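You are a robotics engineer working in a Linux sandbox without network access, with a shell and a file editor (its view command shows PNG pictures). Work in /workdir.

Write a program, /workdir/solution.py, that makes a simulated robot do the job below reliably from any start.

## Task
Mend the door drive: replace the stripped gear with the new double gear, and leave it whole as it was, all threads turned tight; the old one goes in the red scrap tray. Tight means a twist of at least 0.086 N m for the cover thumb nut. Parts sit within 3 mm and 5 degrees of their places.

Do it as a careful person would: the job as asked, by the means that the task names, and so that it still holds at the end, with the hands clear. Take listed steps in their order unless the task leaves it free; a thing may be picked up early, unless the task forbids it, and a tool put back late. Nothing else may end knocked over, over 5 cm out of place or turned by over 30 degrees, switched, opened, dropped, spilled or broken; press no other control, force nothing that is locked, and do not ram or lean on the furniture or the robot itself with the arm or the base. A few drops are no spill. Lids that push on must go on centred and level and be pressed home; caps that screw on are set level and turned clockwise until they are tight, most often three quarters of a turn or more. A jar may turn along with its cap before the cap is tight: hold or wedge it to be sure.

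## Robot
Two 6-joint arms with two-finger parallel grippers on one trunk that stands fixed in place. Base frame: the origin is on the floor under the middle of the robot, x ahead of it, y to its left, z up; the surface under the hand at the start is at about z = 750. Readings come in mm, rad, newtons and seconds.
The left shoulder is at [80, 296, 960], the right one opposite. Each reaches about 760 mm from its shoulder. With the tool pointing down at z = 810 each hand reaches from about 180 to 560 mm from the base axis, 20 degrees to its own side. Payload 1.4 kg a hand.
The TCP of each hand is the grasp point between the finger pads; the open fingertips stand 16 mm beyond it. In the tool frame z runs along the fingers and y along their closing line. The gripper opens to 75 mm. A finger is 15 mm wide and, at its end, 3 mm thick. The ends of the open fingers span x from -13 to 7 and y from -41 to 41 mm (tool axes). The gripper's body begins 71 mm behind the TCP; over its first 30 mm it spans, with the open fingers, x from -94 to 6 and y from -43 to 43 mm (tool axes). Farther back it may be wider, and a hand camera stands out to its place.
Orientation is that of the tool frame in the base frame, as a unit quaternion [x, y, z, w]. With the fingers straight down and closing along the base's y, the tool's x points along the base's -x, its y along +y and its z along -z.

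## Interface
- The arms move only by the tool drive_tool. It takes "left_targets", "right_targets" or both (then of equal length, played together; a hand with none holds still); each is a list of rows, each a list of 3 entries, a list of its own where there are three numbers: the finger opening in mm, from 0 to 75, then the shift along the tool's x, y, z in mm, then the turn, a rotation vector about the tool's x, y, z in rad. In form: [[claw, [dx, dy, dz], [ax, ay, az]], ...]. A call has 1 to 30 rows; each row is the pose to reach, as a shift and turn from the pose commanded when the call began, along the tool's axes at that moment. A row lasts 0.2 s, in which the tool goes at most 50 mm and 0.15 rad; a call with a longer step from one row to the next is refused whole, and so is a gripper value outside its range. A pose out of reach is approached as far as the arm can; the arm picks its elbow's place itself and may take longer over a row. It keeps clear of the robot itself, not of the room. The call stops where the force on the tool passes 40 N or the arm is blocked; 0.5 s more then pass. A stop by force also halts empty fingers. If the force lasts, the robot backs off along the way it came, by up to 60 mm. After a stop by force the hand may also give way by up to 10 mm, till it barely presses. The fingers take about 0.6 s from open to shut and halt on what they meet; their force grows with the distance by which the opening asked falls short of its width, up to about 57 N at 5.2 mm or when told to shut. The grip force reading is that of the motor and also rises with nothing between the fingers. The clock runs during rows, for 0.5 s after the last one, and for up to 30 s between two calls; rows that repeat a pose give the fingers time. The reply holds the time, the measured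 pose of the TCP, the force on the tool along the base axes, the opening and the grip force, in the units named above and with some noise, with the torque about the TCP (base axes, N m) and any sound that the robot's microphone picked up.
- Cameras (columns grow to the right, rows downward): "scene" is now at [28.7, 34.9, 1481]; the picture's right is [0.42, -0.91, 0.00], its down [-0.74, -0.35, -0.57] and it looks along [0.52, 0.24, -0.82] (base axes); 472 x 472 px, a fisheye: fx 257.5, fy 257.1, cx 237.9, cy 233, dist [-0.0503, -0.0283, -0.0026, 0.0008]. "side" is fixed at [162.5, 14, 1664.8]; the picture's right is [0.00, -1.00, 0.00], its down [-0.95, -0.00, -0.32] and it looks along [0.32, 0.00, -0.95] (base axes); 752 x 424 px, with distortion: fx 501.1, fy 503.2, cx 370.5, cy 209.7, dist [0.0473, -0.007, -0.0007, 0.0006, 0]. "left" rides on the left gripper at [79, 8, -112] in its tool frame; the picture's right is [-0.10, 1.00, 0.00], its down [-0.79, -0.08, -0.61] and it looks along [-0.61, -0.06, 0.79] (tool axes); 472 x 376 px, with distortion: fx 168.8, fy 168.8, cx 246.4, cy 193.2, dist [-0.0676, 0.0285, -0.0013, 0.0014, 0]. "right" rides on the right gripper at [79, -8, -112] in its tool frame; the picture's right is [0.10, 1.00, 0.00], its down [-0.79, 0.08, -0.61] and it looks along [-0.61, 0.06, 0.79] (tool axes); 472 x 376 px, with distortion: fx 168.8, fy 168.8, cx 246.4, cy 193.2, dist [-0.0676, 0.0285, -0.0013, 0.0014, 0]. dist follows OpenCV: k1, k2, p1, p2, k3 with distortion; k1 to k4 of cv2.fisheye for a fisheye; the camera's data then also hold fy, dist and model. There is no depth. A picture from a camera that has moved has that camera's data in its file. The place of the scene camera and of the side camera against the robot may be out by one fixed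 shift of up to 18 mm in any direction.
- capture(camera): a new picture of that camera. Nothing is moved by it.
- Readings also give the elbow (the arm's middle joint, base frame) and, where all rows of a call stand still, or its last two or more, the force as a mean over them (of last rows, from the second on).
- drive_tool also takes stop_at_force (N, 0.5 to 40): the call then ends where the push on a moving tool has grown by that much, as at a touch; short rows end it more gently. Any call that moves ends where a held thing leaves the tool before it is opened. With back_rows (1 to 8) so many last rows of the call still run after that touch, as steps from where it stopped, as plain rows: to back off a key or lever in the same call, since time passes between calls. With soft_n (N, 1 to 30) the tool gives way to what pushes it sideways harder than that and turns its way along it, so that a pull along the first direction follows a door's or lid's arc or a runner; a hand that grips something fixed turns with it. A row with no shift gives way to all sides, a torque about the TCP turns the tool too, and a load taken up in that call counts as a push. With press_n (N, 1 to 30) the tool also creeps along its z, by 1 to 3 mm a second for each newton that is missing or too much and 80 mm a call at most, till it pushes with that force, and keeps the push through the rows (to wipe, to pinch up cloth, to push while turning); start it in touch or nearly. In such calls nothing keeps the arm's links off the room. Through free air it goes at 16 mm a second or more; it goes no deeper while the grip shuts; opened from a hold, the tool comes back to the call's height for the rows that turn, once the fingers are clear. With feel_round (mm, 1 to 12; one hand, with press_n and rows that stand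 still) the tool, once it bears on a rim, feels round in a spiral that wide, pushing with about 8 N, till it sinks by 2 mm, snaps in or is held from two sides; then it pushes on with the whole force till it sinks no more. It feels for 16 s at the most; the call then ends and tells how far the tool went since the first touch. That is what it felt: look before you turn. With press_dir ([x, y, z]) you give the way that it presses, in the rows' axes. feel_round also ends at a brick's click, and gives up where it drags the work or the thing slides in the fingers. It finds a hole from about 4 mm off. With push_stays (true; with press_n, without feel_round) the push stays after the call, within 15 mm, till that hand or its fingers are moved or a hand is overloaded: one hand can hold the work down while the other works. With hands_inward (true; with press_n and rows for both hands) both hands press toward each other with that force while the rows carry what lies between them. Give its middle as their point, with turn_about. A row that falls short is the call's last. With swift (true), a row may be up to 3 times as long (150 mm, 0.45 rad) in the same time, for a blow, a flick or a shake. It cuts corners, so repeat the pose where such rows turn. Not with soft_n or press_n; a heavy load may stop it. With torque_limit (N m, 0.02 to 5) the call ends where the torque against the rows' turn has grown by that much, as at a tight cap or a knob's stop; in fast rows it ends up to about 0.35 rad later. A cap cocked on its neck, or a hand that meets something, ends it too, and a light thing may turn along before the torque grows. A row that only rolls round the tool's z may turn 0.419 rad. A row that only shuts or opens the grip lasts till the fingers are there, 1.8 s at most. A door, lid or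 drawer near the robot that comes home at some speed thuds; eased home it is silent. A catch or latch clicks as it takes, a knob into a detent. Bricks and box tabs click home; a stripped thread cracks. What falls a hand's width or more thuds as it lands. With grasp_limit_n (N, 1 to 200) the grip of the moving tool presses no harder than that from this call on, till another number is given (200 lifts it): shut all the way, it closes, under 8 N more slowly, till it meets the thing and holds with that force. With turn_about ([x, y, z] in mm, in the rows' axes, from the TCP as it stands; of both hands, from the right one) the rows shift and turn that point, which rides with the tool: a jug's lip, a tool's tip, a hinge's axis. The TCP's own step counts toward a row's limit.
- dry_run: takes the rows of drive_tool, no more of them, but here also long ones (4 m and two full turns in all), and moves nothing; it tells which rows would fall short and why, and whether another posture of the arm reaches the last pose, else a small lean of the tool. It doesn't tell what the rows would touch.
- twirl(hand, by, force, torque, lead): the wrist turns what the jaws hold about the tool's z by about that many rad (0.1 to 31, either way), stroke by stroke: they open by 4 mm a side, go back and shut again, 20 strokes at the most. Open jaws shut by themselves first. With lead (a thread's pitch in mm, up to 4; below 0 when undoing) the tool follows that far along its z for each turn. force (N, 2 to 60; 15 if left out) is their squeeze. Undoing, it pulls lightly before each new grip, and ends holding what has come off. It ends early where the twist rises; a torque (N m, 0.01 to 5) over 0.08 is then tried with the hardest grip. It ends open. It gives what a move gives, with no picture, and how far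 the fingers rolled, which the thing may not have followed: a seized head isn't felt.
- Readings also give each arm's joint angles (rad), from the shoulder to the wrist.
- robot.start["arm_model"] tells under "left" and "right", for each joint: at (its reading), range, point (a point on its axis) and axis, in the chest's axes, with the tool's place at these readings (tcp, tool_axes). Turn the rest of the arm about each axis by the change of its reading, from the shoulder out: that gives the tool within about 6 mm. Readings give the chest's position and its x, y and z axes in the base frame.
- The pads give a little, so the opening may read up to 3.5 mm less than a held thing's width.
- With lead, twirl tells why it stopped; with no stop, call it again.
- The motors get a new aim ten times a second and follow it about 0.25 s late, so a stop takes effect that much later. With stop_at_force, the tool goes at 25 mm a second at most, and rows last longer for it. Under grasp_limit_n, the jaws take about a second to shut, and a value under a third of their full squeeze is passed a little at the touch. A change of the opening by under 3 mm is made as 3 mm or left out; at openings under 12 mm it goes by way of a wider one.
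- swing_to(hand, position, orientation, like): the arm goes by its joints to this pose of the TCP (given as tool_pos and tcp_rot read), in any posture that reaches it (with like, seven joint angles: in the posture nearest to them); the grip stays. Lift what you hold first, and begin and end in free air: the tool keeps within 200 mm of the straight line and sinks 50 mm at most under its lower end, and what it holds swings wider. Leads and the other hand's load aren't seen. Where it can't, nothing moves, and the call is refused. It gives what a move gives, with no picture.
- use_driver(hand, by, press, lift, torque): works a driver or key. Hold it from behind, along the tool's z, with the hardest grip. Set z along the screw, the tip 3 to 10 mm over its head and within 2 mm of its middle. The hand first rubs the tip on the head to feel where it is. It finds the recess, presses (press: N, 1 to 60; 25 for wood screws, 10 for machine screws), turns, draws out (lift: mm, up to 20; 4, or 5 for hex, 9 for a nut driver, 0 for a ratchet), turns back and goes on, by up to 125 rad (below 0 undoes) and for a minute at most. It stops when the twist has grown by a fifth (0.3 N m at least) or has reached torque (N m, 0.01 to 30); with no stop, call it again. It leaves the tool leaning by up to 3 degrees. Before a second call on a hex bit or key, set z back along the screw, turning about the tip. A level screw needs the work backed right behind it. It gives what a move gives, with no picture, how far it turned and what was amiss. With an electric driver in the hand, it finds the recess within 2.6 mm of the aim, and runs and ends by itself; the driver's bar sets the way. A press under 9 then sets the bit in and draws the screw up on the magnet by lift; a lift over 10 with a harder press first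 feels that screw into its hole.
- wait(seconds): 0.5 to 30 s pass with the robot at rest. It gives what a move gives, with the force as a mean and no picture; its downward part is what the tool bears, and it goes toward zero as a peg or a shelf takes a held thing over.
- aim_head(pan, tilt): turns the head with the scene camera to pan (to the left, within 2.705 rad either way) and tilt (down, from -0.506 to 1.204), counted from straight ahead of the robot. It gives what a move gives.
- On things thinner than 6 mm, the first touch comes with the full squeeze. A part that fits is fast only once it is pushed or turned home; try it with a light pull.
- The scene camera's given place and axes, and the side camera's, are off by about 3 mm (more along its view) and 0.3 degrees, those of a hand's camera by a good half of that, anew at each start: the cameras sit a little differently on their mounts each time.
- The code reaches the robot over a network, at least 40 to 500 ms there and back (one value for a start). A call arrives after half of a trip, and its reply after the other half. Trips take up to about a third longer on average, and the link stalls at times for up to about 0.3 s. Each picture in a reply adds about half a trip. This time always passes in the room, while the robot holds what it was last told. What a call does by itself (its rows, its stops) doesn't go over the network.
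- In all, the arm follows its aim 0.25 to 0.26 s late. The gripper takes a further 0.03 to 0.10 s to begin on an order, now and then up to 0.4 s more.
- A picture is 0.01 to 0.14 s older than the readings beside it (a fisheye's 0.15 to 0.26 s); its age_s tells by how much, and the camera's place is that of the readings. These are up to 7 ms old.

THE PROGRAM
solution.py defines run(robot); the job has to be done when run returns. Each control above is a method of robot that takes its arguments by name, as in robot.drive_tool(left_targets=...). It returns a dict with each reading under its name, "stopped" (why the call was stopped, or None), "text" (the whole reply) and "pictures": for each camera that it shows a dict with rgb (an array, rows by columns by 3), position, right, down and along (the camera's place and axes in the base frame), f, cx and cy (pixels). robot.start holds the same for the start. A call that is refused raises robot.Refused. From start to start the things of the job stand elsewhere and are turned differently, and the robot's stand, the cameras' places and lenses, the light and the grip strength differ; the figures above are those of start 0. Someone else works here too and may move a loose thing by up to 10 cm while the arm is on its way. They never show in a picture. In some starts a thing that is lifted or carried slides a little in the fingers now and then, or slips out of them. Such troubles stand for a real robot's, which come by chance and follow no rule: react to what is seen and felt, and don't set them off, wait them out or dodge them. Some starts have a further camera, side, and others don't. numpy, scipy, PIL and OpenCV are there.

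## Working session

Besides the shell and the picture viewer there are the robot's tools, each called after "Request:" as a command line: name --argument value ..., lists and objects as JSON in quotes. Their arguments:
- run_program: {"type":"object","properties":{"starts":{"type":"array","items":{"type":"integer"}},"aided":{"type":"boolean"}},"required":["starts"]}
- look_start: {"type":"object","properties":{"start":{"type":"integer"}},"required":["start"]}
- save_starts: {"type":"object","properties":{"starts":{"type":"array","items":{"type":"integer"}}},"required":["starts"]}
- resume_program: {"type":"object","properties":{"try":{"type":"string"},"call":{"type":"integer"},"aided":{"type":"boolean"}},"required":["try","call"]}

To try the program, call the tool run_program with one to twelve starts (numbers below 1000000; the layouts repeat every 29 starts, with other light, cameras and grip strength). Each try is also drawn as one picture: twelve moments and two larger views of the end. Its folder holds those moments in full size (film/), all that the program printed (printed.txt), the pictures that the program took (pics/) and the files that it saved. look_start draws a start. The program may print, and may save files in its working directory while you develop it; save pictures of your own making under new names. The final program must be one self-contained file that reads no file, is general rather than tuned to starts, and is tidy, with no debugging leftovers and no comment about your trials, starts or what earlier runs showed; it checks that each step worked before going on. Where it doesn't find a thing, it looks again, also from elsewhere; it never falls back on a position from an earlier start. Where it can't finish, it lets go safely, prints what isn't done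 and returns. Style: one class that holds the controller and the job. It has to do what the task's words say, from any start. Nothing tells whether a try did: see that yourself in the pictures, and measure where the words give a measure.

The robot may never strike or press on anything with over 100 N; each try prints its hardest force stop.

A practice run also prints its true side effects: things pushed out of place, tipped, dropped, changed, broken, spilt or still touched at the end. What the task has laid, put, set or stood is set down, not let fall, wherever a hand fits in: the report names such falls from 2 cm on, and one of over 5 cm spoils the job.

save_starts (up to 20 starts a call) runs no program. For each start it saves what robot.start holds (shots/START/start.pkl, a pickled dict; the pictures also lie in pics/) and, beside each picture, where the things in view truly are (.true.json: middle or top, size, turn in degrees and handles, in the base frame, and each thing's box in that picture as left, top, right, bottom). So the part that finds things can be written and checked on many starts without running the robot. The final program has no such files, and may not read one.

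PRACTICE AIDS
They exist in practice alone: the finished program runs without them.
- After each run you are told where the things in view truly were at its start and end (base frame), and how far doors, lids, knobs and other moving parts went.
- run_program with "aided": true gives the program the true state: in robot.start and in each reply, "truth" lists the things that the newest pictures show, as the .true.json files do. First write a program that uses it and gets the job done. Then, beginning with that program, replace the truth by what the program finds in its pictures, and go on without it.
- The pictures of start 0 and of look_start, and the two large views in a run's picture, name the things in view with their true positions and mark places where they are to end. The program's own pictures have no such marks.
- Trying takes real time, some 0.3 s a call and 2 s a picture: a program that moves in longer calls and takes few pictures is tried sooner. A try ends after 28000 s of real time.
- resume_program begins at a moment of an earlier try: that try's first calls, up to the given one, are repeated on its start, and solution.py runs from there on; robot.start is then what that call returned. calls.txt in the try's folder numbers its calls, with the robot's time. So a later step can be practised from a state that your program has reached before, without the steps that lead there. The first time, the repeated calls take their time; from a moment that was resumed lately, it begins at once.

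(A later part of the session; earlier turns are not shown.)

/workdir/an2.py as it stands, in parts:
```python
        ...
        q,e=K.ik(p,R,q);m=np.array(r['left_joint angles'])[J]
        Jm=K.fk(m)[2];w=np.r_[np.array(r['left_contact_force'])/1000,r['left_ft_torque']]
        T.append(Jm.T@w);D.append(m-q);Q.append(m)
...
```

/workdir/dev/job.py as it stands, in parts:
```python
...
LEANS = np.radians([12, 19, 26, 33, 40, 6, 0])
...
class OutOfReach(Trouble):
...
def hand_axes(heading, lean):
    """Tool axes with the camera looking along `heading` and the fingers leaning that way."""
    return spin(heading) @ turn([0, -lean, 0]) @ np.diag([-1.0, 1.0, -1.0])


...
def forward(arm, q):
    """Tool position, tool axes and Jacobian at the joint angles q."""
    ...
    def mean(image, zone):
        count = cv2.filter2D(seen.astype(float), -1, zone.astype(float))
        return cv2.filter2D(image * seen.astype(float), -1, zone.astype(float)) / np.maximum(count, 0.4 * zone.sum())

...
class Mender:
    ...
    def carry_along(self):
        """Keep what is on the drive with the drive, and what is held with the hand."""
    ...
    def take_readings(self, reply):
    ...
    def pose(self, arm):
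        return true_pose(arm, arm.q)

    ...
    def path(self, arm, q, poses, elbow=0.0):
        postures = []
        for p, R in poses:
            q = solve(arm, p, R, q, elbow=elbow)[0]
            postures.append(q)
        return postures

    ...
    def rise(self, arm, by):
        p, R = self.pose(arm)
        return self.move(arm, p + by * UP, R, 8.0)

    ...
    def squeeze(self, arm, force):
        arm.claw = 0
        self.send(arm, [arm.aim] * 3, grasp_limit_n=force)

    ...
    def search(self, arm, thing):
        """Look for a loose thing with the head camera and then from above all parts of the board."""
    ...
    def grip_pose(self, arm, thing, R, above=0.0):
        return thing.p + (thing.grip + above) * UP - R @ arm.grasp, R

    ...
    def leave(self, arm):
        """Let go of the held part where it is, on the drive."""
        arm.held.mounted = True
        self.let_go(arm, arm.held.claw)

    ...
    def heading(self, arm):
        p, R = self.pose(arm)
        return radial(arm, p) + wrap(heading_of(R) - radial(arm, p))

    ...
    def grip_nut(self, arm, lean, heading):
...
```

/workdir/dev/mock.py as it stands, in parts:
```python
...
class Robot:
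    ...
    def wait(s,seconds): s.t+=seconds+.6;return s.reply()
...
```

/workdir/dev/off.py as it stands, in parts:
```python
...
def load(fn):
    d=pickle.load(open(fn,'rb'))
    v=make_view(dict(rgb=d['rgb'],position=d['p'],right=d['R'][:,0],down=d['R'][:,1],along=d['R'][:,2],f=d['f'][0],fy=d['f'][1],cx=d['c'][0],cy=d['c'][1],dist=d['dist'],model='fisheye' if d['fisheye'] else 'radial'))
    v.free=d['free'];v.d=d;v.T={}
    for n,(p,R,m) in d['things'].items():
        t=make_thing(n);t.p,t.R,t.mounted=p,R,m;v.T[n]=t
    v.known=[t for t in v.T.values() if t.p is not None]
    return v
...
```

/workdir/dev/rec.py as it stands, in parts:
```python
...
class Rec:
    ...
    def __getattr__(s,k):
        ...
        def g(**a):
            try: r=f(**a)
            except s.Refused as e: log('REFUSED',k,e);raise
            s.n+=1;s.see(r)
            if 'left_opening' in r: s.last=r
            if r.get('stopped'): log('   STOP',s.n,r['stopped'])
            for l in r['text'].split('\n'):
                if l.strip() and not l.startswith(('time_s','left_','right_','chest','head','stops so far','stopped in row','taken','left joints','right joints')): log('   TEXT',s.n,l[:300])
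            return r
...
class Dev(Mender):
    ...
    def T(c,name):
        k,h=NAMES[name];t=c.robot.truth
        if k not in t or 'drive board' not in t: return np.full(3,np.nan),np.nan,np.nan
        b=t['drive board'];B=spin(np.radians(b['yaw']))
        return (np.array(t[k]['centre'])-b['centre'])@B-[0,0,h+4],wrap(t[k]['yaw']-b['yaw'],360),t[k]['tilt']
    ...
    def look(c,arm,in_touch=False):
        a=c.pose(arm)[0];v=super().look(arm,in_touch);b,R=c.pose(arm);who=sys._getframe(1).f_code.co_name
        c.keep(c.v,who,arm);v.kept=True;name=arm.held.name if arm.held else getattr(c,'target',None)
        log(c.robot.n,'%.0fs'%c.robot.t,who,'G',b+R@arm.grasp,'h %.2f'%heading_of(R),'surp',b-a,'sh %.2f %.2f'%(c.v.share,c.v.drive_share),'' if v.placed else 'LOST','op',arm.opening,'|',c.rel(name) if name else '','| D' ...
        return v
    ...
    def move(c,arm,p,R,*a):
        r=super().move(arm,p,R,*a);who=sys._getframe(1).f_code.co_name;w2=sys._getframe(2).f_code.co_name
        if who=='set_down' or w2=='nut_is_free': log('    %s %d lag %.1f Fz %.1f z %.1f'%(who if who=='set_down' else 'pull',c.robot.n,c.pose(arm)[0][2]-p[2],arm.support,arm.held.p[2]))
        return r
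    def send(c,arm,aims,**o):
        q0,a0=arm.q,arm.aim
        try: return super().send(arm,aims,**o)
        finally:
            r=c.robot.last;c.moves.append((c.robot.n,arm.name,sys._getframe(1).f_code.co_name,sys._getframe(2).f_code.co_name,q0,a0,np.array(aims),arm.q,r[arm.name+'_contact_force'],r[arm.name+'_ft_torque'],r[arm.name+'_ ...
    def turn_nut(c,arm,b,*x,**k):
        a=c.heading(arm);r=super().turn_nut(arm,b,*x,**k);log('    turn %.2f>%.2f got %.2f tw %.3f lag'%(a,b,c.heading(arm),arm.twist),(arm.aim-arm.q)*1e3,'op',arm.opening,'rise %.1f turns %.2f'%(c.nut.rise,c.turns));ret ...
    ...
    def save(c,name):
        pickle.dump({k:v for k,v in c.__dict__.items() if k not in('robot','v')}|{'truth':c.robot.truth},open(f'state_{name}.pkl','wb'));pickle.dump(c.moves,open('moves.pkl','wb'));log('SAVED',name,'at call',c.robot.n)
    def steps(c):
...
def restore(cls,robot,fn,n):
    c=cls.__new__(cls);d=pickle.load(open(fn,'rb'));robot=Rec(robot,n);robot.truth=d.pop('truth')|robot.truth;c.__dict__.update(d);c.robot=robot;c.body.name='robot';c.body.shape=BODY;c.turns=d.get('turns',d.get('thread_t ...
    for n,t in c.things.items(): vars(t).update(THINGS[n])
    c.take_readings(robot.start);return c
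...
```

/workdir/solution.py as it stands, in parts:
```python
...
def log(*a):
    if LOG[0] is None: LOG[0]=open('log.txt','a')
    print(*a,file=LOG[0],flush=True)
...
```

```bash
cd /workdir; cat > dev/t40.py <<'E'
import re,sys,glob,numpy as np
for run in sorted(sum([glob.glob(f'/workdir/runs/{r}_start*') for r in sys.argv[1:]],[])):
    L=open(run+'/log.txt').read()
    if '== screw the nut' not in L: continue
    L=L[L.index('== screw the nut'):].split('===== put')[0].split('\n')
    seq=[];cur=None;first=None
    for l in L:
        m=re.search(r' (grasp|thread_on) G .*nut est .* true \[(.*?)\] (-?\d+) tilt',l)
        if m:
            if m[1]=='thread_on': seq=[];cur=None;continue
            cur=dict(y=float(m[3]),hand=0,lag=[],tw=[],t=None);seq.append(cur)
        m=re.search(r'turn (\S+)>(\S+) got (\S+) tw (\S+) lag \[(.*?)\]',l)
        if m and cur:
            cur['hand']+=float(m[1])-float(m[3]);cur['lag'].append(-float(m[5].split()[-1]));cur['tw'].append(float(m[4]))
        if 'tighten' in l and cur: cur['t']=float(l.split()[-1])
        m=re.match(r'    nut \[.*?\] (-?\d+)',l)
        if m: seq.append(dict(y=float(m[1])))
    tot=0;out=[]
    for a,b in zip(seq,seq[1:]):
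        h=np.degrees(a['hand']);d=(a['y']-b['y']-h+180)%360-180+h;tot+=d
        out.append('%d(h%d/n%d lag%d%s)'%(tot,h,d,max(a['lag']),'' if a['t'] is None else ' T%.2f'%a['t']))
    print(run[14:],' '.join(o for o in out if int(o.split('(')[0])>1950))
E
python dev/t40.py 021 022 023 | cut -c1-330
```

```text
021_start11 1984(h200/n198 lag7) 2103(h117/n119 lag28 T0.02) 2191(h87/n87 lag35 T0.05) 2192(h16/n1 lag53 T0.26) 2193(h15/n0 lag52 T0.21)
021_start14 2051(h200/n201 lag18) 2177(h133/n126 lag38 T0.17) 2195(h18/n17 lag31 T0.09) 2197(h12/n2 lag57 T0.27) 2197(h11/n0 lag57 T0.24)
021_start15 1982(h182/n179 lag6) 2172(h192/n190 lag19 T0.11) 2179(h18/n6 lag26 T0.06) 2182(h5/n3 lag41 T0.22) 2186(h3/n4 lag42 T0.20)
021_start23 1984(h199/n192 lag13) 2147(h175/n163 lag32 T0.15) 2163(h17/n15 lag32 T0.00) 2177(h20/n14 lag36 T0.09) 2202(h24/n24 lag29 T0.06) 2223(h20/n21 lag27 T0.02) 2238(h21/n14 lag34 T0.05) 2249(h17/n10 lag40 T0.03) 2268(h18/n18 lag29 T0.06) 2281(h26/n13 lag43 T0.10) 2282(h2/n0 lag64 T0.31)
021_start24 1989(h200/n195 lag12) 2174(h180/n185 lag34 T0.09) 2185(h13/n10 lag49 T0.16) 2189(h6/n4 lag53 T0.19)
021_start25 1987(h200/n203 lag16) 2176(h202/n189 lag38 T0.10) 2183(h8/n7 lag43 T0.18)
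021_start49 1993(h200/n200 lag8) 2177(h183/n184 lag41 T0.16) 2196(h18/n18 lag28 T-0.00) 2197(h10/n1 lag56 T0.28) 2198(h11/n1 lag60 T0.26)
021_start61 1980(h199/n192 lag13) 2173(h191/n193 lag26 T-0.01) 2199(h25/n26 lag45 T-0.01) 2212(h19/n13 lag38 T0.02) 2229(h19/n17 lag32 T0.04) 2243(h30/n13 lag42 T0.09) 2261(h16/n18 lag38 T0.07) 2273(h26/n12 lag43 T0.10) 2288(h13/n15 lag50 T0.13)
021_start74 1999(h200/n204 lag13) 2188(h199/n189 lag19) 2194(h30/n5 lag47 T0.23) 2195(h2/n0 lag47 T0.24)
021_start75 1979(h200/n202 lag13) 2177(h206/n198 lag43 T0.13) 2184(h6/n6 lag44 T0.21)
021_start84 
022_start103 1996(h200/n200 lag16) 2172(h180/n176 lag22 T0.01) 2193(h22/n21 lag31 T0.02) 2220(h50/n27 lag42 T0.14) 2220(h15/n0 lag55 T0.22)
022_start104 1995(h200/n198 lag11) 2165(h166/n170 lag34 T0.13) 2178(h13/n13 lag33 T0.15)
022_start50 1996(h200/n199 lag8) 2175(h178/n179 lag35 T0.13) 2183(h7/n8 lag39 T0.20)
022_start53 1961(h78/n79 lag21 T-0.03) 2163(h199/n202 lag24) 2172(h23/n8 lag33 T0.04) 2183(h9/n11 lag42 T0.19) 2189(h6/n6 lag49 T0.22)
023_start105 1983(h201/n199 lag11) 2177(h190/n193 lag41 T0.16) 2182(h8/n4 lag44 T0.14)
023_start106 2000(h200/n199 lag10) 2185(h183/n185 lag43 T0.14) 2189(h6/n4 lag46 T0.19)
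023_start107 1980(h80/n79 lag24 T-0.03) 2175(h203/n195 lag41 T0.11) 2182(h6/n6 lag48 T0.17)
023_start109 2002(h199/n199 lag14) 2168(h165/n166 lag38 T0.02) 2174(h20/n6 lag36 T0.02) 2184(h9/n9 lag43 T0.20) 2190(h7/n6 lag47 T0.21)
023_start113 1969(h177/n178 lag10) 2149(h177/n179 lag12) 2177(h25/n27 lag36 T0.15) 2183(h8/n5 lag38 T0.13)
023_start115 1994(h200/n195 lag9) 2179(h180/n185 lag42 T0.14) 2183(h4/n4 lag40 T0.20)
023_start88 2054(h117/n115 lag29 T-0.03) 2133(h80/n78 lag23 T-0.06) 2171(h37/n37 lag31 T-0.05) 2174(h20/n2 lag41 T0.09) 2177(h19/n3 lag45 T-0.00) 2184(h9/n7 lag44 T0.16) 2188(h4/n4 lag46 T0.24)
023_start89 1994(h200/n202 lag15) 2106(h115/n112 lag22 T-0.05) 2163(h57/n57 lag39 T0.03) 2173(h12/n10 lag41 T0.14) 2177(h16/n4 lag46 T0.10) 2219(h59/n42 lag37 T-0.00) 2236(h22/n17 lag37 T0.06) 2237(h6/n0 lag56 T0.30) 2237(h6/n0 lag55 T0.25)
023_start90 1981(h200/n197 lag12) 2090(h107/n109 lag21 T-0.07) 2182(h89/n92 lag47 T0.17) 2185(h11/n2 lag50 T0.17)
023_start95 1980(h201/n201 lag17) 2176(h202/n196 lag37 T0.16) 2182(h6/n5 lag45 T0.14)
023_start96 1998(h200/n198 lag9) 2178(h178/n180 lag37 T0.13) 2186(h6/n8 lag43 T0.19)
023_start97 1997(h199/n200 lag17) 2191(h195/n194 lag35 T0.12) 2199(h7/n8 lag43 T0.15)
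```

```bash
cd /workdir; sed -n '/== screw the nut/,/== put the/p' runs/023_start96/log.txt | grep -E "turn |tighten|STOP|grasp|swing" | sed -E 's/ +/ /g; s/\| D.*//; s/stopped in row//' | cut -c1-170 | tail -14; grep -n "SAVED" runs/023_start96/log.txt; sed -n '345,366p' runs/023_start96/calls.txt | cut -c1-120; ls dev/*.py | tr '\n' ' '; cat dev/build.py; python - <<'E'
import re,glob,numpy as np
for run in sorted(glob.glob('/workdir/runs/02[123]_start*')):
    L=open(run+'/log.txt').read()
    L=L[L.index('== take off the nut'):].split('===== take off the cover')[0].split('\n')
    ys=[];hs=[]
    for l in L:
        m=re.search(r' (grasp|draw_off) G .*nut est .* true \[(.*?)\] (-?\d+) tilt',l)
        if m and (m[1]=='grasp' or len(ys)==len(hs)): ys.append(float(m[3]))
        m=re.search(r'turn (\S+)>(\S+) got (\S+)',l)
        if m: hs.append(np.degrees(float(m[3])-float(m[1])))
    c=np.cumsum([(b-a-h+180)%360-180+h for a,b,h in zip(ys,ys[1:],hs)])
    print(run[14:],ys[0],c[-2:].round(),end=' | ')
E
```

```text
 turn 2.15>-1.35 got -1.35 tw 0.037 lag [ 1.5 18.2 -4.6 2. 9.7 -9.5] op 16.8 rise 0.0 turns 0.47
339 643s swing G [-2.2 30.2 75.9] h 2.15 surp [ 0.3 -0. 0.1] sh 0.98 0.97 op 38.0 | nut est [-2.3 31. 67. ] 0.2 true [-2.8 29.7 67.5] 54 tilt 0 
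341 646s grasp G [-1.6 29.9 76. ] h 2.15 surp [-0.2 -0.2 -0.1] sh 0.98 0.97 op 16.5 | nut est [-2.3 31. 67. ] 0.2 true [-2.8 29.7 67.5] 54 tilt 0 
 STOP 342  22 (left hand): the torque grew by the amount asked; the commanded pose is now the measured one
 turn 2.15>-1.35 got -0.75 tw -0.059 lag [0. 0. 0. 0. 0. 0.] op 16.5 rise 0.0 turns 0.01
 turn -0.75>-0.85 got -0.83 tw 0.171 lag [ -3.1 14.4 -6.2 8.2 1.4 -28.9] op 16.2 rise 0.0 turns -0.00
 turn -0.84>-0.94 got -0.91 tw 0.176 lag [ -3.6 12.9 -3.7 7. 1.1 -35.1] op 16.2 rise 0.0 turns -0.01
 turn -0.91>-1.01 got -0.98 tw 0.190 lag [ -3. 13. -4.1 7.6 3.8 -37.8] op 16.2 rise 0.0 turns -0.02
 tighten (np.float64(0.050109134979790936),) 0.1329863977484891
357 679s swing G [-0.5 31. 76.1] h 2.15 surp [ 0.1 0.2 -0.2] sh 0.98 0.97 op 38.3 | nut est [-2.3 31.1 67. ] 0.2 true [-2.8 29.7 66.5] -126 tilt 0 
359 682s grasp G [-1.5 30. 75.9] h 2.15 surp [-0.5 -0.5 -0.1] sh 0.98 0.97 op 16.5 | nut est [-2.3 31. 67. ] 0.2 true [-2.8 29.7 66.5] -126 tilt 0 
 turn 2.15>2.05 got 2.09 tw 0.334 lag [ 3.3 -10.4 5.3 -10. 4.4 -41.2] op 16.2 rise 0.0 turns -0.03
 turn 2.08>1.98 got 2.02 tw 0.302 lag [ -1.7 -10.1 5.7 -9.2 5.6 -43.6] op 16.2 rise 0.0 turns -0.04
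 tighten (np.float64(0.050109134979790936),) 0.1937589787510922
4:SAVED 0 at call 4
65:SAVED 1 at call 103
82:SAVED 2 at call 124
99:SAVED 3 at call 144
116:SAVED 4 at call 164
132:SAVED 5 at call 190
150:SAVED 6 at call 223
167:SAVED 7 at call 251
226:SAVED 8 at call 369
249:SAVED 9 at call 403
345 660.4 s wait
346 661.6 s wait
347 663.3 s drive_tool
348 664.6 s wait
349 665.8 s wait
350 667.0 s wait
351 668.8 s drive_tool
352 670.0 s wait
353 671.3 s wait
354 672.5 s wait
355 673.6 s drive_tool
356 679.1 s drive_tool
357 679.4 s capture
358 681.7 s drive_tool
359 681.9 s capture
360 683.8 s drive_tool
361 685.0 s wait
362 686.2 s wait
363 687.5 s wait
364 689.2 s drive_tool
365 690.5 s wait
366 691.7 s wait
dev/b1.py dev/b1r.py dev/b1v.py dev/b2v.py dev/b3.py dev/build.py dev/core.py dev/core_old.py dev/devt.py dev/ds.py dev/e1.py dev/e2.py dev/e3.py dev/ed.py dev/exp.py dev/job.py dev/job_v1.py dev/mock.py dev/n1.py dev/n2.py dev/off.py dev/p1.py dev/p2.py dev/pk.py dev/rec.py dev/show.py dev/t1.py dev/t10.py dev/t11.py dev/t12.py dev/t13.py dev/t14.py dev/t15.py dev/t16.py dev/t17.py dev/t2.py dev/t20.py dev/t21.py dev/t22.py dev/t23.py dev/t24.py dev/t25.py dev/t26.py dev/t27.py dev/t28.py dev/t29.py dev/t3.py dev/t30.py dev/t31.py dev/t32.py dev/t33.py dev/t34.py dev/t4.py dev/t40.py dev/t5.py dev/t6.py dev/t7.py dev/t8.py dev/t9.py dev/t_scene.py j=open('/workdir/dev/job.py').read()
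r=open('/workdir/dev/rec.py').read().replace('from job import *\n','').replace('import job\n','')
r=r[:r.index('def restore')]
open('/workdir/solution.py','w').write(j[:j.index('\ndef run(robot)')]+'\n'+r+"def run(robot):\n    c=Dev(Rec(robot));c.target='nut';c.run()\n")
021_start11 0.0 [1961. 2177.] | 021_start14 0.0 [1953. 2169.] | 021_start15 0.0 [1958. 2174.] | 021_start21 0.0 [1950. 2166.] | 021_start23 0.0 [1960. 2176.] | 021_start24 0.0 [1957. 2174.] | 021_start25 0.0 [1952. 2169.] | 021_start49 0.0 [1955. 2171.] | 021_start61 0.0 [1963. 2181.] | 021_start74 0.0 [2156. 2373.] | 021_start75 0.0 [1953. 2170.] | 021_start84 0.0 [2143. 2337.] | 022_start103 0.0 [2153. 2369.] | 022_start104 0.0 [1954. 2170.] | 022_start50 0.0 [1950. 2166.] | 022_start53 0.0 [1958. 2175.] | 023_start105 0.0 [2146. 2363.] | 023_start106 0.0 [1959. 2175.] | 023_start107 0.0 [1953. 2170.] | 023_start109 0.0 [1957. 2174.] | 023_start113 0.0 [2141. 2336.] | 023_start115 0.0 [1960. 2176.] | 023_start88 0.0 [1953. 2170.] | 023_start89 0.0 [1957. 2172.] | 023_start90 0.0 [2147. 2364.] | 023_start95 0.0 [1954. 2170.] | 023_start96 0.0 [1959. 2176.] | 023_start97 0.0 [1950. 2168.] | 
```

```bash
cd /workdir; cat > solution.py <<'E'
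import sys;sys.path.insert(0,'/workdir/dev')
from rec import *
def run(robot):
    src='/workdir/runs/023_start96/'
    c=restore(Dev,robot,src+'state_7.pkl',339);c.target='nut';arm=c.left;nut=c.nut
    mv=[m for m in pickle.load(open(src+'moves.pkl','rb')) if m[0]<=339][-1]
    arm.aim=mv[6][-1];arm.claw=38;arm.held=None;nut.mounted=True;nut.rise=0.2;c.turns=.47;c.carry_along()
    c.rise(arm,3);c.look(arm)
    def yaw():
        c.robot.capture(camera='left');return c.T('nut')[1]
    def roll(by,n=1,**k):
        aims=[arm.aim+np.r_[0,0,0,0,0,by*(i+1)/n] for i in range(n)]
        return c.send(arm,aims+aims[-1:],**k)
    def meas():
        t=[]
        for _ in range(3): c.take_readings(c.robot.wait(seconds=0.5));t.append(arm.twist)
        return np.mean(t)
    R0=c.pose(arm)[1];sgn=np.sign(-(forward(arm,arm.q)[2][5,5]))
    print('sign',sgn)
    def grip(h):
        p,R=c.grip_pose(arm,nut,hand_axes(h,0));c.move(arm,p,R);c.look(arm);c.grip_nut(arm,0,h);c.squeeze(arm,57)
    grip(2.0)
    tot,last=1998,54
    def rep(tag):
        nonlocal tot,last
        t=meas();y=yaw();tot+=(last-y+180)%360-180;last=y
        print(tag,'tot',tot,'q5 %.1f'%np.degrees(arm.q[5]),'tw %.3f'%t,'lag',((arm.aim-arm.q)*1e3).round(),'drive',c.T('drive')[1],'z',c.T('nut')[0][2],flush=True)
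    rep('start')
    for _ in range(3): roll(sgn*np.radians(48),8);rep('fast')
    c.leave(arm);grip(2.0);rep('regrip')
    for i in range(22): roll(sgn*np.radians(3),2);rep('step')
    c.leave(arm);grip(2.0);rep('regrip')
    for i in range(8): roll(sgn*np.radians(2),2);rep('step')
    for i in range(16): roll(sgn*np.radians(10),4);rep('step')
    c.leave(arm);c.rise(arm,35)
E
```

```text
(no output)
```

Request:
resume_program --try "023_start96" --call 339 --aided true

```text
start 96: the program crashed; ended at 708 s after 49 calls; force stops 0; side effects: none; picture: runs/024_start96/film.png
truly, at the start (base frame, mm): double gear middle [348.0, 51.0, 770.0], turned 151.0 degrees; drive cover middle [442.0, 74.0, 808.0], turned -45.0 degrees; cover thumb nut middle [442.0, 74.0, 831.0], turned -45.0 degrees; red scrap tray top [610.0, -48.0, 762.0], turned -45.0 degrees; door drive middle [442.0, 74.0, 796.0], turned -45.0 degrees; drive board middle [421.0, 53.0, 754.0], turned -45.0 degrees; drive leaflet middle [615.0, 219.0, 886.0], turned -45.0 degrees; polish tin lid middle [350.0, 499.0, 766.0], turned -45.0 degrees; scrap tray middle [610.0, -48.0, 767.0], turned -45.0 degrees; polish tin middle [350.0, 499.0, 759.0], turned -45.0 degrees
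truly, at the end (base frame, mm): double gear middle [411.0, 129.0, 806.0], turned 131.0 degrees; drive cover middle [422.0, 106.0, 808.0], turned -64.0 degrees; cover thumb nut middle [422.0, 106.0, 831.0], turned -168.0 degrees; stripped gear middle [282.0, 101.0, 770.0], turned -45.0 degrees; red scrap tray top [609.0, -48.0, 762.0], turned -45.0 degrees; door drive middle [422.0, 106.0, 796.0], turned -64.0 degrees; drive board middle [421.0, 53.0, 754.0], turned -45.0 degrees; drive leaflet middle [615.0, 219.0, 886.0], turned -45.0 degrees; scrap tray middle [609.0, -48.0, 767.0], turned -45.0 degrees; craft mat middle [707.0, 283.0, 751.0], turned -45.0 degrees; number pad middle [422.0, 192.0, 438.0], turned -49.0 degrees; large console middle [544.0, 183.0, 467.0], turned -45.0 degrees; polish tin lid middle [350.0, 499.0, 766.0], turned -45.0 degrees; polish tin middle [350.0, 499.0, 759.0], turned -45.0 degrees; arm rest middle [367.0, 247.0, 439.0], turned -43.0 degrees; console board middle [541.0, 180.0, 435.0], turned -45.0 degrees
truly, parts that move: battery lid turns from 0 (shut) to 115 (open) degrees: -0 at the start, -0 to -0 on the way, -0 at the end; turntable key slides from 0 (shut) to 2 (open) mm: -0 at the start, -0 to -0 on the way, -0 at the end; turntable plate turns from 0 (shut) to 360 (open) degrees: 0 at the start, 0 to 0 on the way, 0 at the end; bit case lid turns from 0 (shut) to 125 (open) degrees: -0 at the start, -0 to -0 on the way, -0 at the end; tweezer leg turns from 0 (shut) to 2 (open) degrees: -0 at the start, -0 to -0 on the way, -0 at the end
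sign -1.0
start tot 1998.0 q5 93.1 tw 0.036 lag [ -5. -13.  -8.   1.  -4.  -6.] drive 0.0 z 67.5
fast tot 2049.0 q5 46.2 tw -0.001 lag [-13.  -9.  -7.  67.  11. -25.] drive -4.0 z 68.5
fast tot 2102.0 q5 -1.2 tw 0.080 lag [-30.  -7.  -2.  69.  70. -35.] drive -9.0 z 68.5
fast tot 2152.0 q5 -49.6 tw 0.067 lag [-32.  -1.  -6.  13. 107. -27.] drive -15.0 z 69.5
Traceback (most recent call last):
  File "solution.py", line 30, in run
    c.leave(arm);grip(2.0);rep('regrip')
                 ~~~~^^^^^
  File "solution.py", line 21, in grip
    p,R=c.grip_pose(arm,nut,hand_axes(h,0));c.move(arm,p,R);c.look(arm);c.grip_nut(arm,0,h);c.squeeze(arm,57)
                                                                        ~~~~~~~~~~^^^^^^^^^
  File "/workdir/dev/job.py", line 1243, in grip_nut
    raise Trouble("the nut could not be gripped")
job.Trouble: the nut could not be gripped
```

```bash
cd /workdir; cat > solution.py <<'E'
import sys;sys.path.insert(0,'/workdir/dev')
from rec import *
def run(robot):
    src='/workdir/runs/023_start96/'
    c=restore(Dev,robot,src+'state_7.pkl',339);c.target='nut';arm=c.left;nut=c.nut
    mv=[m for m in pickle.load(open(src+'moves.pkl','rb')) if m[0]<=339][-1]
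    arm.aim=mv[6][-1];arm.claw=38;arm.held=None;nut.mounted=True;nut.rise=0.2;c.turns=.47;c.carry_along()
    c.look(arm)
    def yaw():
        c.robot.capture(camera='left');return c.T('nut')[1]-c.T('drive')[1]
    def meas():
        t=[]
        for _ in range(2): c.take_readings(c.robot.wait(seconds=0.5));t.append(arm.twist)
        return np.mean(t)
    def grip(h):
        c.grip_nut(arm,LEANS[0],h);c.squeeze(arm,57)
    tot,last=1998,54
    def rep(tag):
        nonlocal tot,last
        t=meas();y=yaw();tot+=(last-y+180)%360-180;last=y
        print(tag,tot,'h %.0f'%np.degrees(c.heading(arm)),'tw %.2f'%t,((arm.aim-arm.q)*1e3).round().astype(int),np.round(c.robot.last['left_contact_force']).astype(int),'D',c.T('drive')[1],'op',arm.opening,flush=True)
    grip(2.1);rep('start')
    c.turn_nut(arm,c.heading(arm)-np.radians(130),push=1);rep('fast')
    c.leave(arm);grip(2.1);rep('regrip')
    for i in range(30): c.turn_nut(arm,c.heading(arm)-.12,push=1,step=.03);rep('s')
    c.leave(arm);grip(2.1);rep('regrip')
    for i in range(14): c.turn_nut(arm,c.heading(arm)-.25,push=1,step=.05);rep('s')
    c.leave(arm);c.rise(arm,35)
E
cat > dev/t41.py <<'E'
import re,glob,numpy as np
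P={'off':[],'on':[]}
for run in sorted(glob.glob('/workdir/runs/02[0123]_start*')):
    T=open(run+'/log.txt').read()
    for kind,a,b in(('off','== take off the nut','===== take off the cover'),('on','== screw the nut','===== put')):
        if a not in T: continue
        tot=0;last=None;h=0;pts=[]
        for l in T[T.index(a):].split(b)[0].split('\n'):
            if ' thread_on ' in l: tot=0;last=None;pts=[]
            m=re.search(r' (swing) G .*nut est .* true \[(.*?)\] (-?\d+) tilt.*\] (-?[\d.]+)$',l)
            if m:
                y=float(m[3])-float(m[4])
                if last is not None: tot+=(y-last-h+180)%360-180+h
                last=y;h=0;pts.append((tot,float(m[2].split()[2])))
            m=re.search(r'turn (\S+)>(\S+) got (\S+)',l)
            if m: h+=np.degrees(float(m[3])-float(m[1]))
        P[kind]+=[(t,z,run[14:]) for t,z in pts]
for k,p in P.items():
    print(k)
    for z in sorted({z for _,z,_ in p}):
        t=np.sort([t for t,zz,_ in p if zz==z]);print('  ',z,len(t),t[:5].round(),t[-5:].round())
E
python dev/t41.py
```

```text
off
   66.5 84 [0. 0. 0. 0. 0.] [0. 0. 0. 0. 0.]
   67.5 56 [196. 198. 203. 209. 210.] [442. 442. 442. 443. 443.]
   68.5 56 [584. 586. 634. 638. 640.] [878. 878. 879. 879. 879.]
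   69.5 58 [ 971.  971. 1066. 1067. 1071.] [1312. 1312. 1312. 1362. 1362.]
   70.5 56 [1498. 1499. 1504. 1508. 1518.] [1744. 1744. 1746. 1750. 1750.]
   71.5 34 [1928. 1930. 1935. 1939. 1944.] [2143. 2145. 2146. 2150. 2156.]
on
   66.5 65 [-2280. -2273. -2267. -2261. -2248.] [-2163. -2162. -2149. -2147.     0.]
   67.5 61 [-2132. -2105. -2102. -2090. -2053.] [-1785. -1783. -1778. -1778. -1777.]
   68.5 54 [-1621. -1610. -1601. -1599. -1599.] [-1382. -1382. -1380. -1264. -1251.]
   69.5 75 [-1201. -1201. -1200. -1199. -1199.] [-793. -792. -791. -791. -791.]
   70.5 55 [-793. -724. -711. -603. -603.] [-396. -395. -395. -365. -353.]
   71.5 52 [-203. -203. -202. -201. -201.] [0. 0. 0. 0. 0.]
```

Request:
resume_program --try "023_start96" --call 339 --aided true

```text
start 96: the program crashed; ended at 880 s after 193 calls; force stops 0; side effects: none; picture: runs/025_start96/film.png
truly, at the start (base frame, mm): double gear middle [348.0, 51.0, 770.0], turned 151.0 degrees; drive cover middle [442.0, 74.0, 808.0], turned -45.0 degrees; cover thumb nut middle [442.0, 74.0, 831.0], turned -45.0 degrees; red scrap tray top [610.0, -48.0, 762.0], turned -45.0 degrees; door drive middle [442.0, 74.0, 796.0], turned -45.0 degrees; drive board middle [421.0, 53.0, 754.0], turned -45.0 degrees; drive leaflet middle [615.0, 219.0, 886.0], turned -45.0 degrees; polish tin lid middle [350.0, 499.0, 766.0], turned -45.0 degrees; scrap tray middle [610.0, -48.0, 767.0], turned -45.0 degrees; polish tin middle [350.0, 499.0, 759.0], turned -45.0 degrees
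truly, at the end (base frame, mm): drive cover middle [435.0, 79.0, 808.0], turned -50.0 degrees; cover thumb nut middle [436.0, 78.0, 831.0], turned 151.0 degrees; stripped gear middle [282.0, 101.0, 770.0], turned -45.0 degrees; red scrap tray top [609.0, -48.0, 762.0], turned -45.0 degrees; door drive middle [436.0, 78.0, 796.0], turned -49.0 degrees; drive board middle [421.0, 54.0, 754.0], turned -45.0 degrees; scrap tray middle [609.0, -48.0, 767.0], turned -45.0 degrees; drive leaflet middle [615.0, 219.0, 886.0], turned -45.0 degrees; craft mat middle [707.0, 283.0, 751.0], turned -45.0 degrees; number pad middle [422.0, 192.0, 438.0], turned -49.0 degrees; large console middle [544.0, 183.0, 467.0], turned -45.0 degrees; console board middle [541.0, 180.0, 435.0], turned -45.0 degrees; polish tin lid middle [350.0, 499.0, 766.0], turned -45.0 degrees
] [-3  2  1] D -1.0 op 16.5
s 2207.0 h -43 tw 0.05 [ -2  16  -9   8   5 -19] [-1  0  2] D -1.0 op 16.2
s 2207.0 h -48 tw 0.25 [ -3  20 -16  17   5 -35] [-1  0  2] D -1.0 op 16.2
regrip 2207.0 h 121 tw 0.03 [-3 13 -6  2 -2  2] [-1  0  1] D -1.0 op 16.5
s 2207.0 h 108 tw 0.08 [ -4  -5  -1   0   6 -29] [ 5 -2  0] D -1.0 op 16.8
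s 2208.0 h 95 tw 0.18 [ -2 -10   8  -7  -3 -28] [ 6 -4  1] D -1.0 op 16.2
s 2209.0 h 82 tw 0.28 [  4 -13  13 -11  -7 -37] [ 5 -2  0] D -1.0 op 16.8
s 2209.0 h 69 tw 0.11 [  2  -6   2   5  -8 -25] [ 2 -2 -1] D -1.0 op 16.8
s 2209.0 h 56 tw 0.24 [  5  -8   4   6  -8 -31] [ 4 -1  1] D -1.0 op 16.2
s 2210.0 h 44 tw 0.30 [  2  -7   4   0  -6 -43] [ 2 -1  0] D -4.0 op 16.5
s 2211.0 h 31 tw 0.16 [  1   5   8   3  -4 -28] [ 1 -1  2] D -4.0 op 16.8
s 2211.0 h 17 tw 0.18 [  0  16  -6   2   0 -28] [-4  1  0] D -4.0 op 15.9
s 2212.0 h 4 tw 0.28 [ -1  17  -9  27  -4 -42] [ 0 -2  2] D -4.0 op 16.5
s 2212.0 h -9 tw 0.12 [ -1  21 -14  36  11 -21] [-3  2  1] D -4.0 op 15.7
Traceback (most recent call last):
  File "solution.py", line 27, in run
    for i in range(14): c.turn_nut(arm,c.heading(arm)-.25,push=1,step=.05);rep('s')
                        ~~~~~~~~~~^^^^^^^^^^^^^^^^^^^^^^^^^^^^^^^^^^^^^^^^
  File "/workdir/dev/rec.py", line 73, in turn_nut
    a=c.heading(arm);r=super().turn_nut(arm,b,*x,**k);log('    turn %.2f>%.2f got %.2f tw %.3f lag'%(a,b,c.heading(arm),arm.twist),(arm.aim-arm.q)*1e3,'op',arm.opening,'rise %.1f turns %.2f'%(c.nut.rise,c.turns));return r
                       ~~~~~~~~~~~~~~~~^^^^^^^^^^^^^^
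  File "/workdir/dev/job.py", line 1252, in turn_nut
    return self.follow(arm, self.path(arm, arm.q, poses), **options)
           ~~~~~~~~~~~^^^^^^^^^^^^^^^^^^^^^^^^^^^^^^^^^^^^^^^^^^^^^^
  File "/workdir/dev/job.py", line 705, in follow
    return self.send(arm, aims + aims[-1:], **options)
           ~~~~~~~~~^^^^^^^^^^^^^^^^^^^^^^^^^^^^^^^^^^
  File "/workdir/dev/rec.py", line 69, in send
    try: return super().send(arm,aims,**o)
                ~~~~~~~~~~~~^^^^^^^^^^^^^^
  File "/workdir/dev/job.py", line 685, in send
    self.lose(arm)
    ~~~~~~~~~^^^^^
  File "/workdir/dev/job.py", line 696, in lose
    raise Dropped(f"the {thing.name} slipped out of the fingers")
job.Dropped: the nut slipped out of the fingers
```

```bash
cd /workdir; head -34 runs/025_start96/printed.txt; grep -E "TEXT|STOP" runs/025_start96/log.txt | cut -c1-200 | head
```

```text
start 1999.0 h 120 tw 0.08 [-6  9 -7  6 -7 -3] [-4  2  0] D 0.0 op 16.5
fast 2131.0 h -10 tw 0.04 [  3  13  -3   4   5 -14] [-4  2  1] D 0.0 op 16.2
regrip 2131.0 h 120 tw 0.03 [-6  8  0 -3 -3  1] [-3  0  1] D 0.0 op 16.8
s 2137.0 h 114 tw 0.00 [ -2 -12  10  -8   6 -13] [ 6 -4  1] D 0.0 op 16.8
s 2144.0 h 108 tw 0.02 [ -6  -9   5  -3   6 -17] [ 3 -2  0] D 0.0 op 16.8
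s 2150.0 h 101 tw -0.03 [ -4  -7   1   2   5 -14] [ 5 -4  0] D 0.0 op 16.8
s 2156.0 h 95 tw 0.06 [ -3 -13  12  -9  -3 -22] [ 4 -2  0] D 0.0 op 16.8
s 2162.0 h 89 tw 0.05 [ -4 -11   8  -4  -1 -21] [ 4 -3  0] D 0.0 op 16.8
s 2168.0 h 83 tw 0.12 [ -2 -10   6  -1  -3 -20] [ 2 -2 -1] D 0.0 op 16.8
s 2173.0 h 77 tw 0.12 [ -3  -9   5   0  -2 -29] [ 3 -2  1] D 0.0 op 16.8
s 2178.0 h 72 tw 0.15 [  0 -12   9  -5  -2 -33] [ 2 -2  0] D 0.0 op 16.8
s 2180.0 h 66 tw 0.14 [  0 -10   6   0   1 -28] [ 4 -3  0] D 0.0 op 16.8
s 2180.0 h 60 tw 0.04 [  3 -12  10   1  -4 -14] [ 4 -3  1] D 0.0 op 16.5
s 2180.0 h 54 tw 0.07 [ -2  -8   8   4  -5 -19] [ 5 -4  1] D 0.0 op 16.2
s 2183.0 h 48 tw 0.22 [ -1  -3  10   1  -5 -31] [ 5 -3  1] D 0.0 op 16.2
s 2187.0 h 43 tw 0.24 [ -2   3   9   1  -8 -42] [ 2 -2  0] D 0.0 op 16.2
s 2191.0 h 38 tw 0.23 [  0   8  10  -1  -2 -38] [ 1 -2  2] D -1.0 op 16.2
s 2195.0 h 33 tw 0.31 [  1  11  12  -3  -1 -43] [-2  0  1] D -1.0 op 16.2
s 2198.0 h 28 tw 0.33 [  3  15  12  -3  -1 -43] [ 1 -1  4] D -1.0 op 16.2
s 2200.0 h 23 tw 0.32 [  0  16  10  -2  -2 -43] [-3  0  2] D -1.0 op 16.5
s 2201.0 h 18 tw 0.29 [ -1  17   2   7  -3 -46] [0 0 2] D -1.0 op 16.8
s 2201.0 h 13 tw 0.26 [  0  17  -9  14  -2 -40] [-2  0  1] D -1.0 op 16.8
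s 2202.0 h 7 tw 0.19 [  1  17 -11  16   0 -27] [-2  0  0] D -1.0 op 16.8
s 2202.0 h 1 tw 0.10 [  1  19 -15  21   3 -21] [-1  0  1] D -1.0 op 16.5
s 2202.0 h -5 tw 0.10 [ -1  15  -8  14   1 -25] [-3  1 -1] D -1.0 op 16.2
s 2203.0 h -10 tw 0.32 [  0  17 -11  18   1 -43] [-2  1  0] D -1.0 op 16.2
s 2204.0 h -15 tw 0.33 [ -1  14  -6  14   0 -41] [-5  2  1] D -1.0 op 16.2
s 2205.0 h -20 tw 0.33 [ -1  12  -3   8   0 -42] [-6  2  1] D -1.0 op 16.5
s 2206.0 h -25 tw 0.25 [ -2  14  -6  10  -1 -39] [-5  2  1] D -1.0 op 16.8
s 2207.0 h -31 tw 0.21 [ -1  13  -4   6   0 -32] [-4  2  2] D -1.0 op 16.8
s 2207.0 h -36 tw 0.09 [ -3  17 -11  12   2 -27] [-3  2  1] D -1.0 op 16.5
s 2207.0 h -43 tw 0.05 [ -2  16  -9   8   5 -19] [-1  0  2] D -1.0 op 16.2
s 2207.0 h -48 tw 0.25 [ -3  20 -16  17   5 -35] [-1  0  2] D -1.0 op 16.2
regrip 2207.0 h 121 tw 0.03 [-3 13 -6  2 -2  2] [-1  0  1] D -1.0 op 16.5
   STOP 531 stopped in row 7 (left hand): the held thing left the tool; the commanded pose is now the measured one
```

```bash
cd /workdir; python - <<'E'
import re,numpy as np
for run in ('021_start23','021_start61','023_start89','022_start103','023_start96','021_start49'):
    T=open(f'/workdir/runs/{run}/log.txt').read()
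    tot=0;last=None;h=0;pts=[]
    for l in T[T.index('== screw the nut'):].split('===== put')[0].split('\n'):
        if ' thread_on ' in l: tot=0;last=None;pts=[]
        m=re.search(r' (swing) G .*nut est .* true \[(.*?)\] (-?\d+) tilt (\d+).*\] (-?[\d.]+)$',l)
        if m:
            y=float(m[3])-float(m[5])
            if last is not None: tot+=(y-last-h+180)%360-180+h
            last=y;h=0;pts.append('%d:%s/%s'%(-tot,m[2].split()[2][:2],m[4]))
        m=re.search(r'turn (\S+)>(\S+) got (\S+)',l)
        if m: h+=np.degrees(float(m[3])-float(m[1]))
    print(run,' '.join(pts));print('    ',T[T.index('== screw the nut'):].split('===== put')[0].split('\n')[-2][:230])
E
sed -n '/== screw the nut/,/== put the/p' runs/021_start23/log.txt | grep -E "turn |tighten|STOP|grasp" | sed -E 's/ +/ /g; s/ \| D/ D/; s/ G .*\| nut est.*true/ true/; s/stopped in row//; s/rise.*//; s/\(left.*//' | cut -c1-120 | tail -62 | head -40
```

```text
021_start23 0:71/0 198:71/0 401:70/0 602:70/0 799:69/0 1001:69/0 1194:69/0 1395:68/0 1592:68/0 1793:67/0 1984:67/0 2147:66/0 2163:66/0 2176:66/0 2201:66/0 2222:66/0 2237:66/0 2248:66/0 2267:66/0 2280:66/0
         nut [-9.2 27.6 66.5] 130 0 | cover [-8.5 28.3 33. ] 0 0 | output gear [-9.2 27.6 43. ] 1 0 | old gear [-135.1  -62.9   -0.5] 2 0 | new gear [-34.6  27.6  35.5] 33 0 | drive [-9.2 27.6  0. ] 0 0 | tray [205.1  62.2   0. ] 0 0
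021_start61 0:71/0 201:71/0 397:70/0 598:70/0 794:69/0 996:69/0 1190:69/0 1391:68/0 1587:68/0 1788:67/0 1980:67/0 2173:66/0 2199:66/0 2212:66/0 2229:66/0 2243:66/0 2261:66/0 2273:66/0
         nut [-1.  28.  66.5] 88 0 | cover [-2. 29. 33.] -1 0 | output gear [-1. 28. 43.] 4 0 | old gear [-130.   -77.    -0.5] 1 0 | new gear [-26.   28.   35.5] 27 0 | drive [-1. 28.  0.] 0 0 | tray [205.  62.   0.] 0 0
023_start89 0:71/0 199:71/0 401:70/0 598:70/0 800:69/0 996:69/0 1198:69/0 1391:68/0 1593:68/0 1791:67/0 1993:67/0 2105:67/0 2162:66/0 2172:66/0 2176:66/0 2218:66/0 2234:66/0 2235:66/0
         nut [-4.9 30.4 66.5] -176 0 | cover [-4.9 30.4 33. ] -1 0 | output gear [-4.9 30.4 43. ] 1 0 | old gear [116.7  -4.9  -0.5] 2 0 | new gear [-29.7  31.1  35.5] -121 0 | drive [-4.9 30.4  0. ] -1 0 | tray [205.1  62.2   0. ] 0 0
022_start103 0:71/0 203:71/0 400:70/0 603:70/0 801:69/0 1001:69/0 1201:69/0 1399:68/0 1599:68/0 1796:67/0 1996:67/0 2172:66/0 2193:66/0 2220:66/0
         nut [-1.  18.  66.5] -21 0 | cover [-2. 18. 33.] 3 0 | output gear [-1. 18. 43.] 7 0 | old gear [-61.  -83.   -0.5] 0 0 | new gear [-26.   16.   35.5] -76 0 | drive [-1. 18.  0.] 3 0 | tray [205.  62.   0.] 0 0
023_start96 0:71/0 199:71/0 400:70/0 601:70/0 800:69/0 1001:69/0 1197:69/0 1400:68/0 1596:68/0 1800:67/0 1998:67/0 2178:66/0
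         nut [-2.8 29.7 66.5] -134 0 | cover [-3.5 29.  33. ] 0 0 | output gear [-3.5 29.  43. ] 0 0 | old gear [-132.2  -64.3   -0.5] 0 0 | new gear [-27.6  29.   35.5] -165 0 | drive [-2.8 29.7  0. ] 0 0 | tray [205.1  62.2   0. ] 0 
021_start49 0:71/0 194:71/0 396:70/0 591:70/0 794:69/0 988:69/0 1191:69/0 1388:68/0 1594:68/0 1794:67/0 1993:67/0 2177:66/0 2196:66/0 2197:66/0
         nut [-5.7 28.3 66.5] -145 0 | cover [-6.4 29.  33. ] 0 0 | output gear [-5.7 28.3 43. ] -6 0 | old gear [113.1   5.7  -0.5] 1 0 | new gear [-31.1  28.3  35.5] 126 0 | drive [-5.7 28.3  0. ] 0 0 | tray [205.1  62.2   0. ] 0 0
 turn 1.99>1.89 got 1.91 tw 0.084 lag [ 8.1 -5.4 4.3 -5.3 6. -22.9] op 16.1 
 turn 1.91>1.81 got 1.84 tw 0.119 lag [ 7.4 -2.4 2.3 -5.4 5.4 -32.9] op 16.1 
 tighten (np.float64(0.06),) 0.003530019561927722
391 652s grasp true [-9.9 26.9 66.5] -111 tilt 0 D [-6.2 29. ] 0.7 [-9.9 26.9] 1.0
 STOP 392  3 
 turn 2.16>-1.35 got 2.10 tw -0.113 lag [0. 0. 0. 0. 0. 0.] op 16.9 
 turn 2.10>2.00 got 2.02 tw 0.179 lag [ 4.1 -16.5 17.8 -19.4 6.2 -27.6] op 16.7 
 turn 2.02>1.92 got 1.95 tw 0.185 lag [ 5.2 -18.5 21.1 -24.2 6.9 -36. ] op 16.7 
 turn 1.94>1.84 got 1.87 tw 0.174 lag [ 5.2 -18. 20.4 -23.3 5.9 -35.1] op 16.7 
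 turn 1.86>1.76 got 1.79 tw 0.183 lag [ 5.5 -18.6 21.4 -23.8 3.3 -32.3] op 16.5 
 tighten (np.float64(0.06),) 0.09183822213897991
413 677s grasp true [-9.9 26.9 66.5] -125 tilt 0 D [-6.3 29. ] 0.7 [-9.9 26.9] 0.0
 STOP 414  3 
 turn 2.15>-1.35 got 2.05 tw -0.045 lag [0. 0. 0. 0. 0. 0.] op 16.3 
 turn 2.05>1.95 got 1.97 tw 0.055 lag [ 5.5 -11. 8.8 -10.4 10.2 -28.3] op 16.1 
 turn 1.97>1.87 got 1.89 tw 0.047 lag [ 4.8 -8.3 7. -8.4 7.8 -28.1] op 16.1 
 turn 1.89>1.79 got 1.81 tw 0.101 lag [ 1.3 -8. 9.2 -10.3 5.8 -25.1] op 16.1 
 turn 1.81>1.71 got 1.73 tw 0.147 lag [ 3.9 -7.6 11.2 -13.4 -2.6 -29. ] op 16.1 
 tighten (np.float64(0.06),) 0.05693683541468139
435 703s grasp true [-9.9 26.9 66.5] -150 tilt 0 D [-6.3 29. ] 0.7 [-9.9 26.9] 0.0
 STOP 436  3 
 turn 2.16>-1.35 got 2.12 tw -0.026 lag [0. 0. 0. 0. 0. 0.] op 16.9 
 turn 2.12>2.02 got 2.04 tw 0.047 lag [ 0. -11. 9.1 -9.7 7.8 -25.4] op 16.7 
 turn 2.04>1.94 got 1.96 tw 0.101 lag [ 2. -12.7 11.1 -12.9 9. -27.5] op 16.7 
 turn 1.96>1.86 got 1.88 tw 0.087 lag [ 5.3 -11.9 11.1 -11.5 9.6 -24.7] op 16.7 
 turn 1.88>1.78 got 1.80 tw 0.152 lag [ 4.5 -12.9 14.1 -15.3 7.8 -26.9] op 16.7 
 tighten (np.float64(0.06),) 0.021607421044616146
457 728s grasp true [-9.9 26.9 66.5] -171 tilt 0 D [-6.4 29. ] 0.7 [-9.9 26.9] 0.0
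 STOP 458  3 
 turn 2.15>-1.35 got 2.09 tw -0.096 lag [0. 0. 0. 0. 0. 0.] op 16.3 
 turn 2.09>1.99 got 2.02 tw 0.118 lag [ -0.2 -12.1 9.8 -12.5 9.9 -34.6] op 16.1 
 turn 2.02>1.92 got 1.94 tw 0.167 lag [ -1.3 -13.7 13.4 -15.8 8.7 -34.4] op 16.1 
 turn 1.94>1.84 got 1.86 tw 0.123 lag [ 3.9 -15.1 15.9 -19.1 8.7 -34.1] op 16.1 
 turn 1.86>1.76 got 1.78 tw 0.181 lag [ 1.1 -13.2 13.1 -15.6 5.8 -30.6] op 16.1 
 tighten (np.float64(0.06),) 0.05048849959412566
479 754s grasp true [-9.9 26.9 66.5] 174 tilt 0 D [-6.3 29. ] 0.3 [-9.9 26.9] 0.0
 STOP 480  3 
 turn 2.15>-1.35 got 2.12 tw -0.072 lag [0. 0. 0. 0. 0. 0.] op 16.9 
 turn 2.12>2.02 got 2.05 tw 0.195 lag [ 6.4 -17.7 21.5 -26.2 11.4 -40.8] op 16.7 
 turn 2.04>1.94 got 1.97 tw 0.111 lag [ 6.8 -12.8 12.3 -15.7 10.9 -31.1] op 16.7 
```

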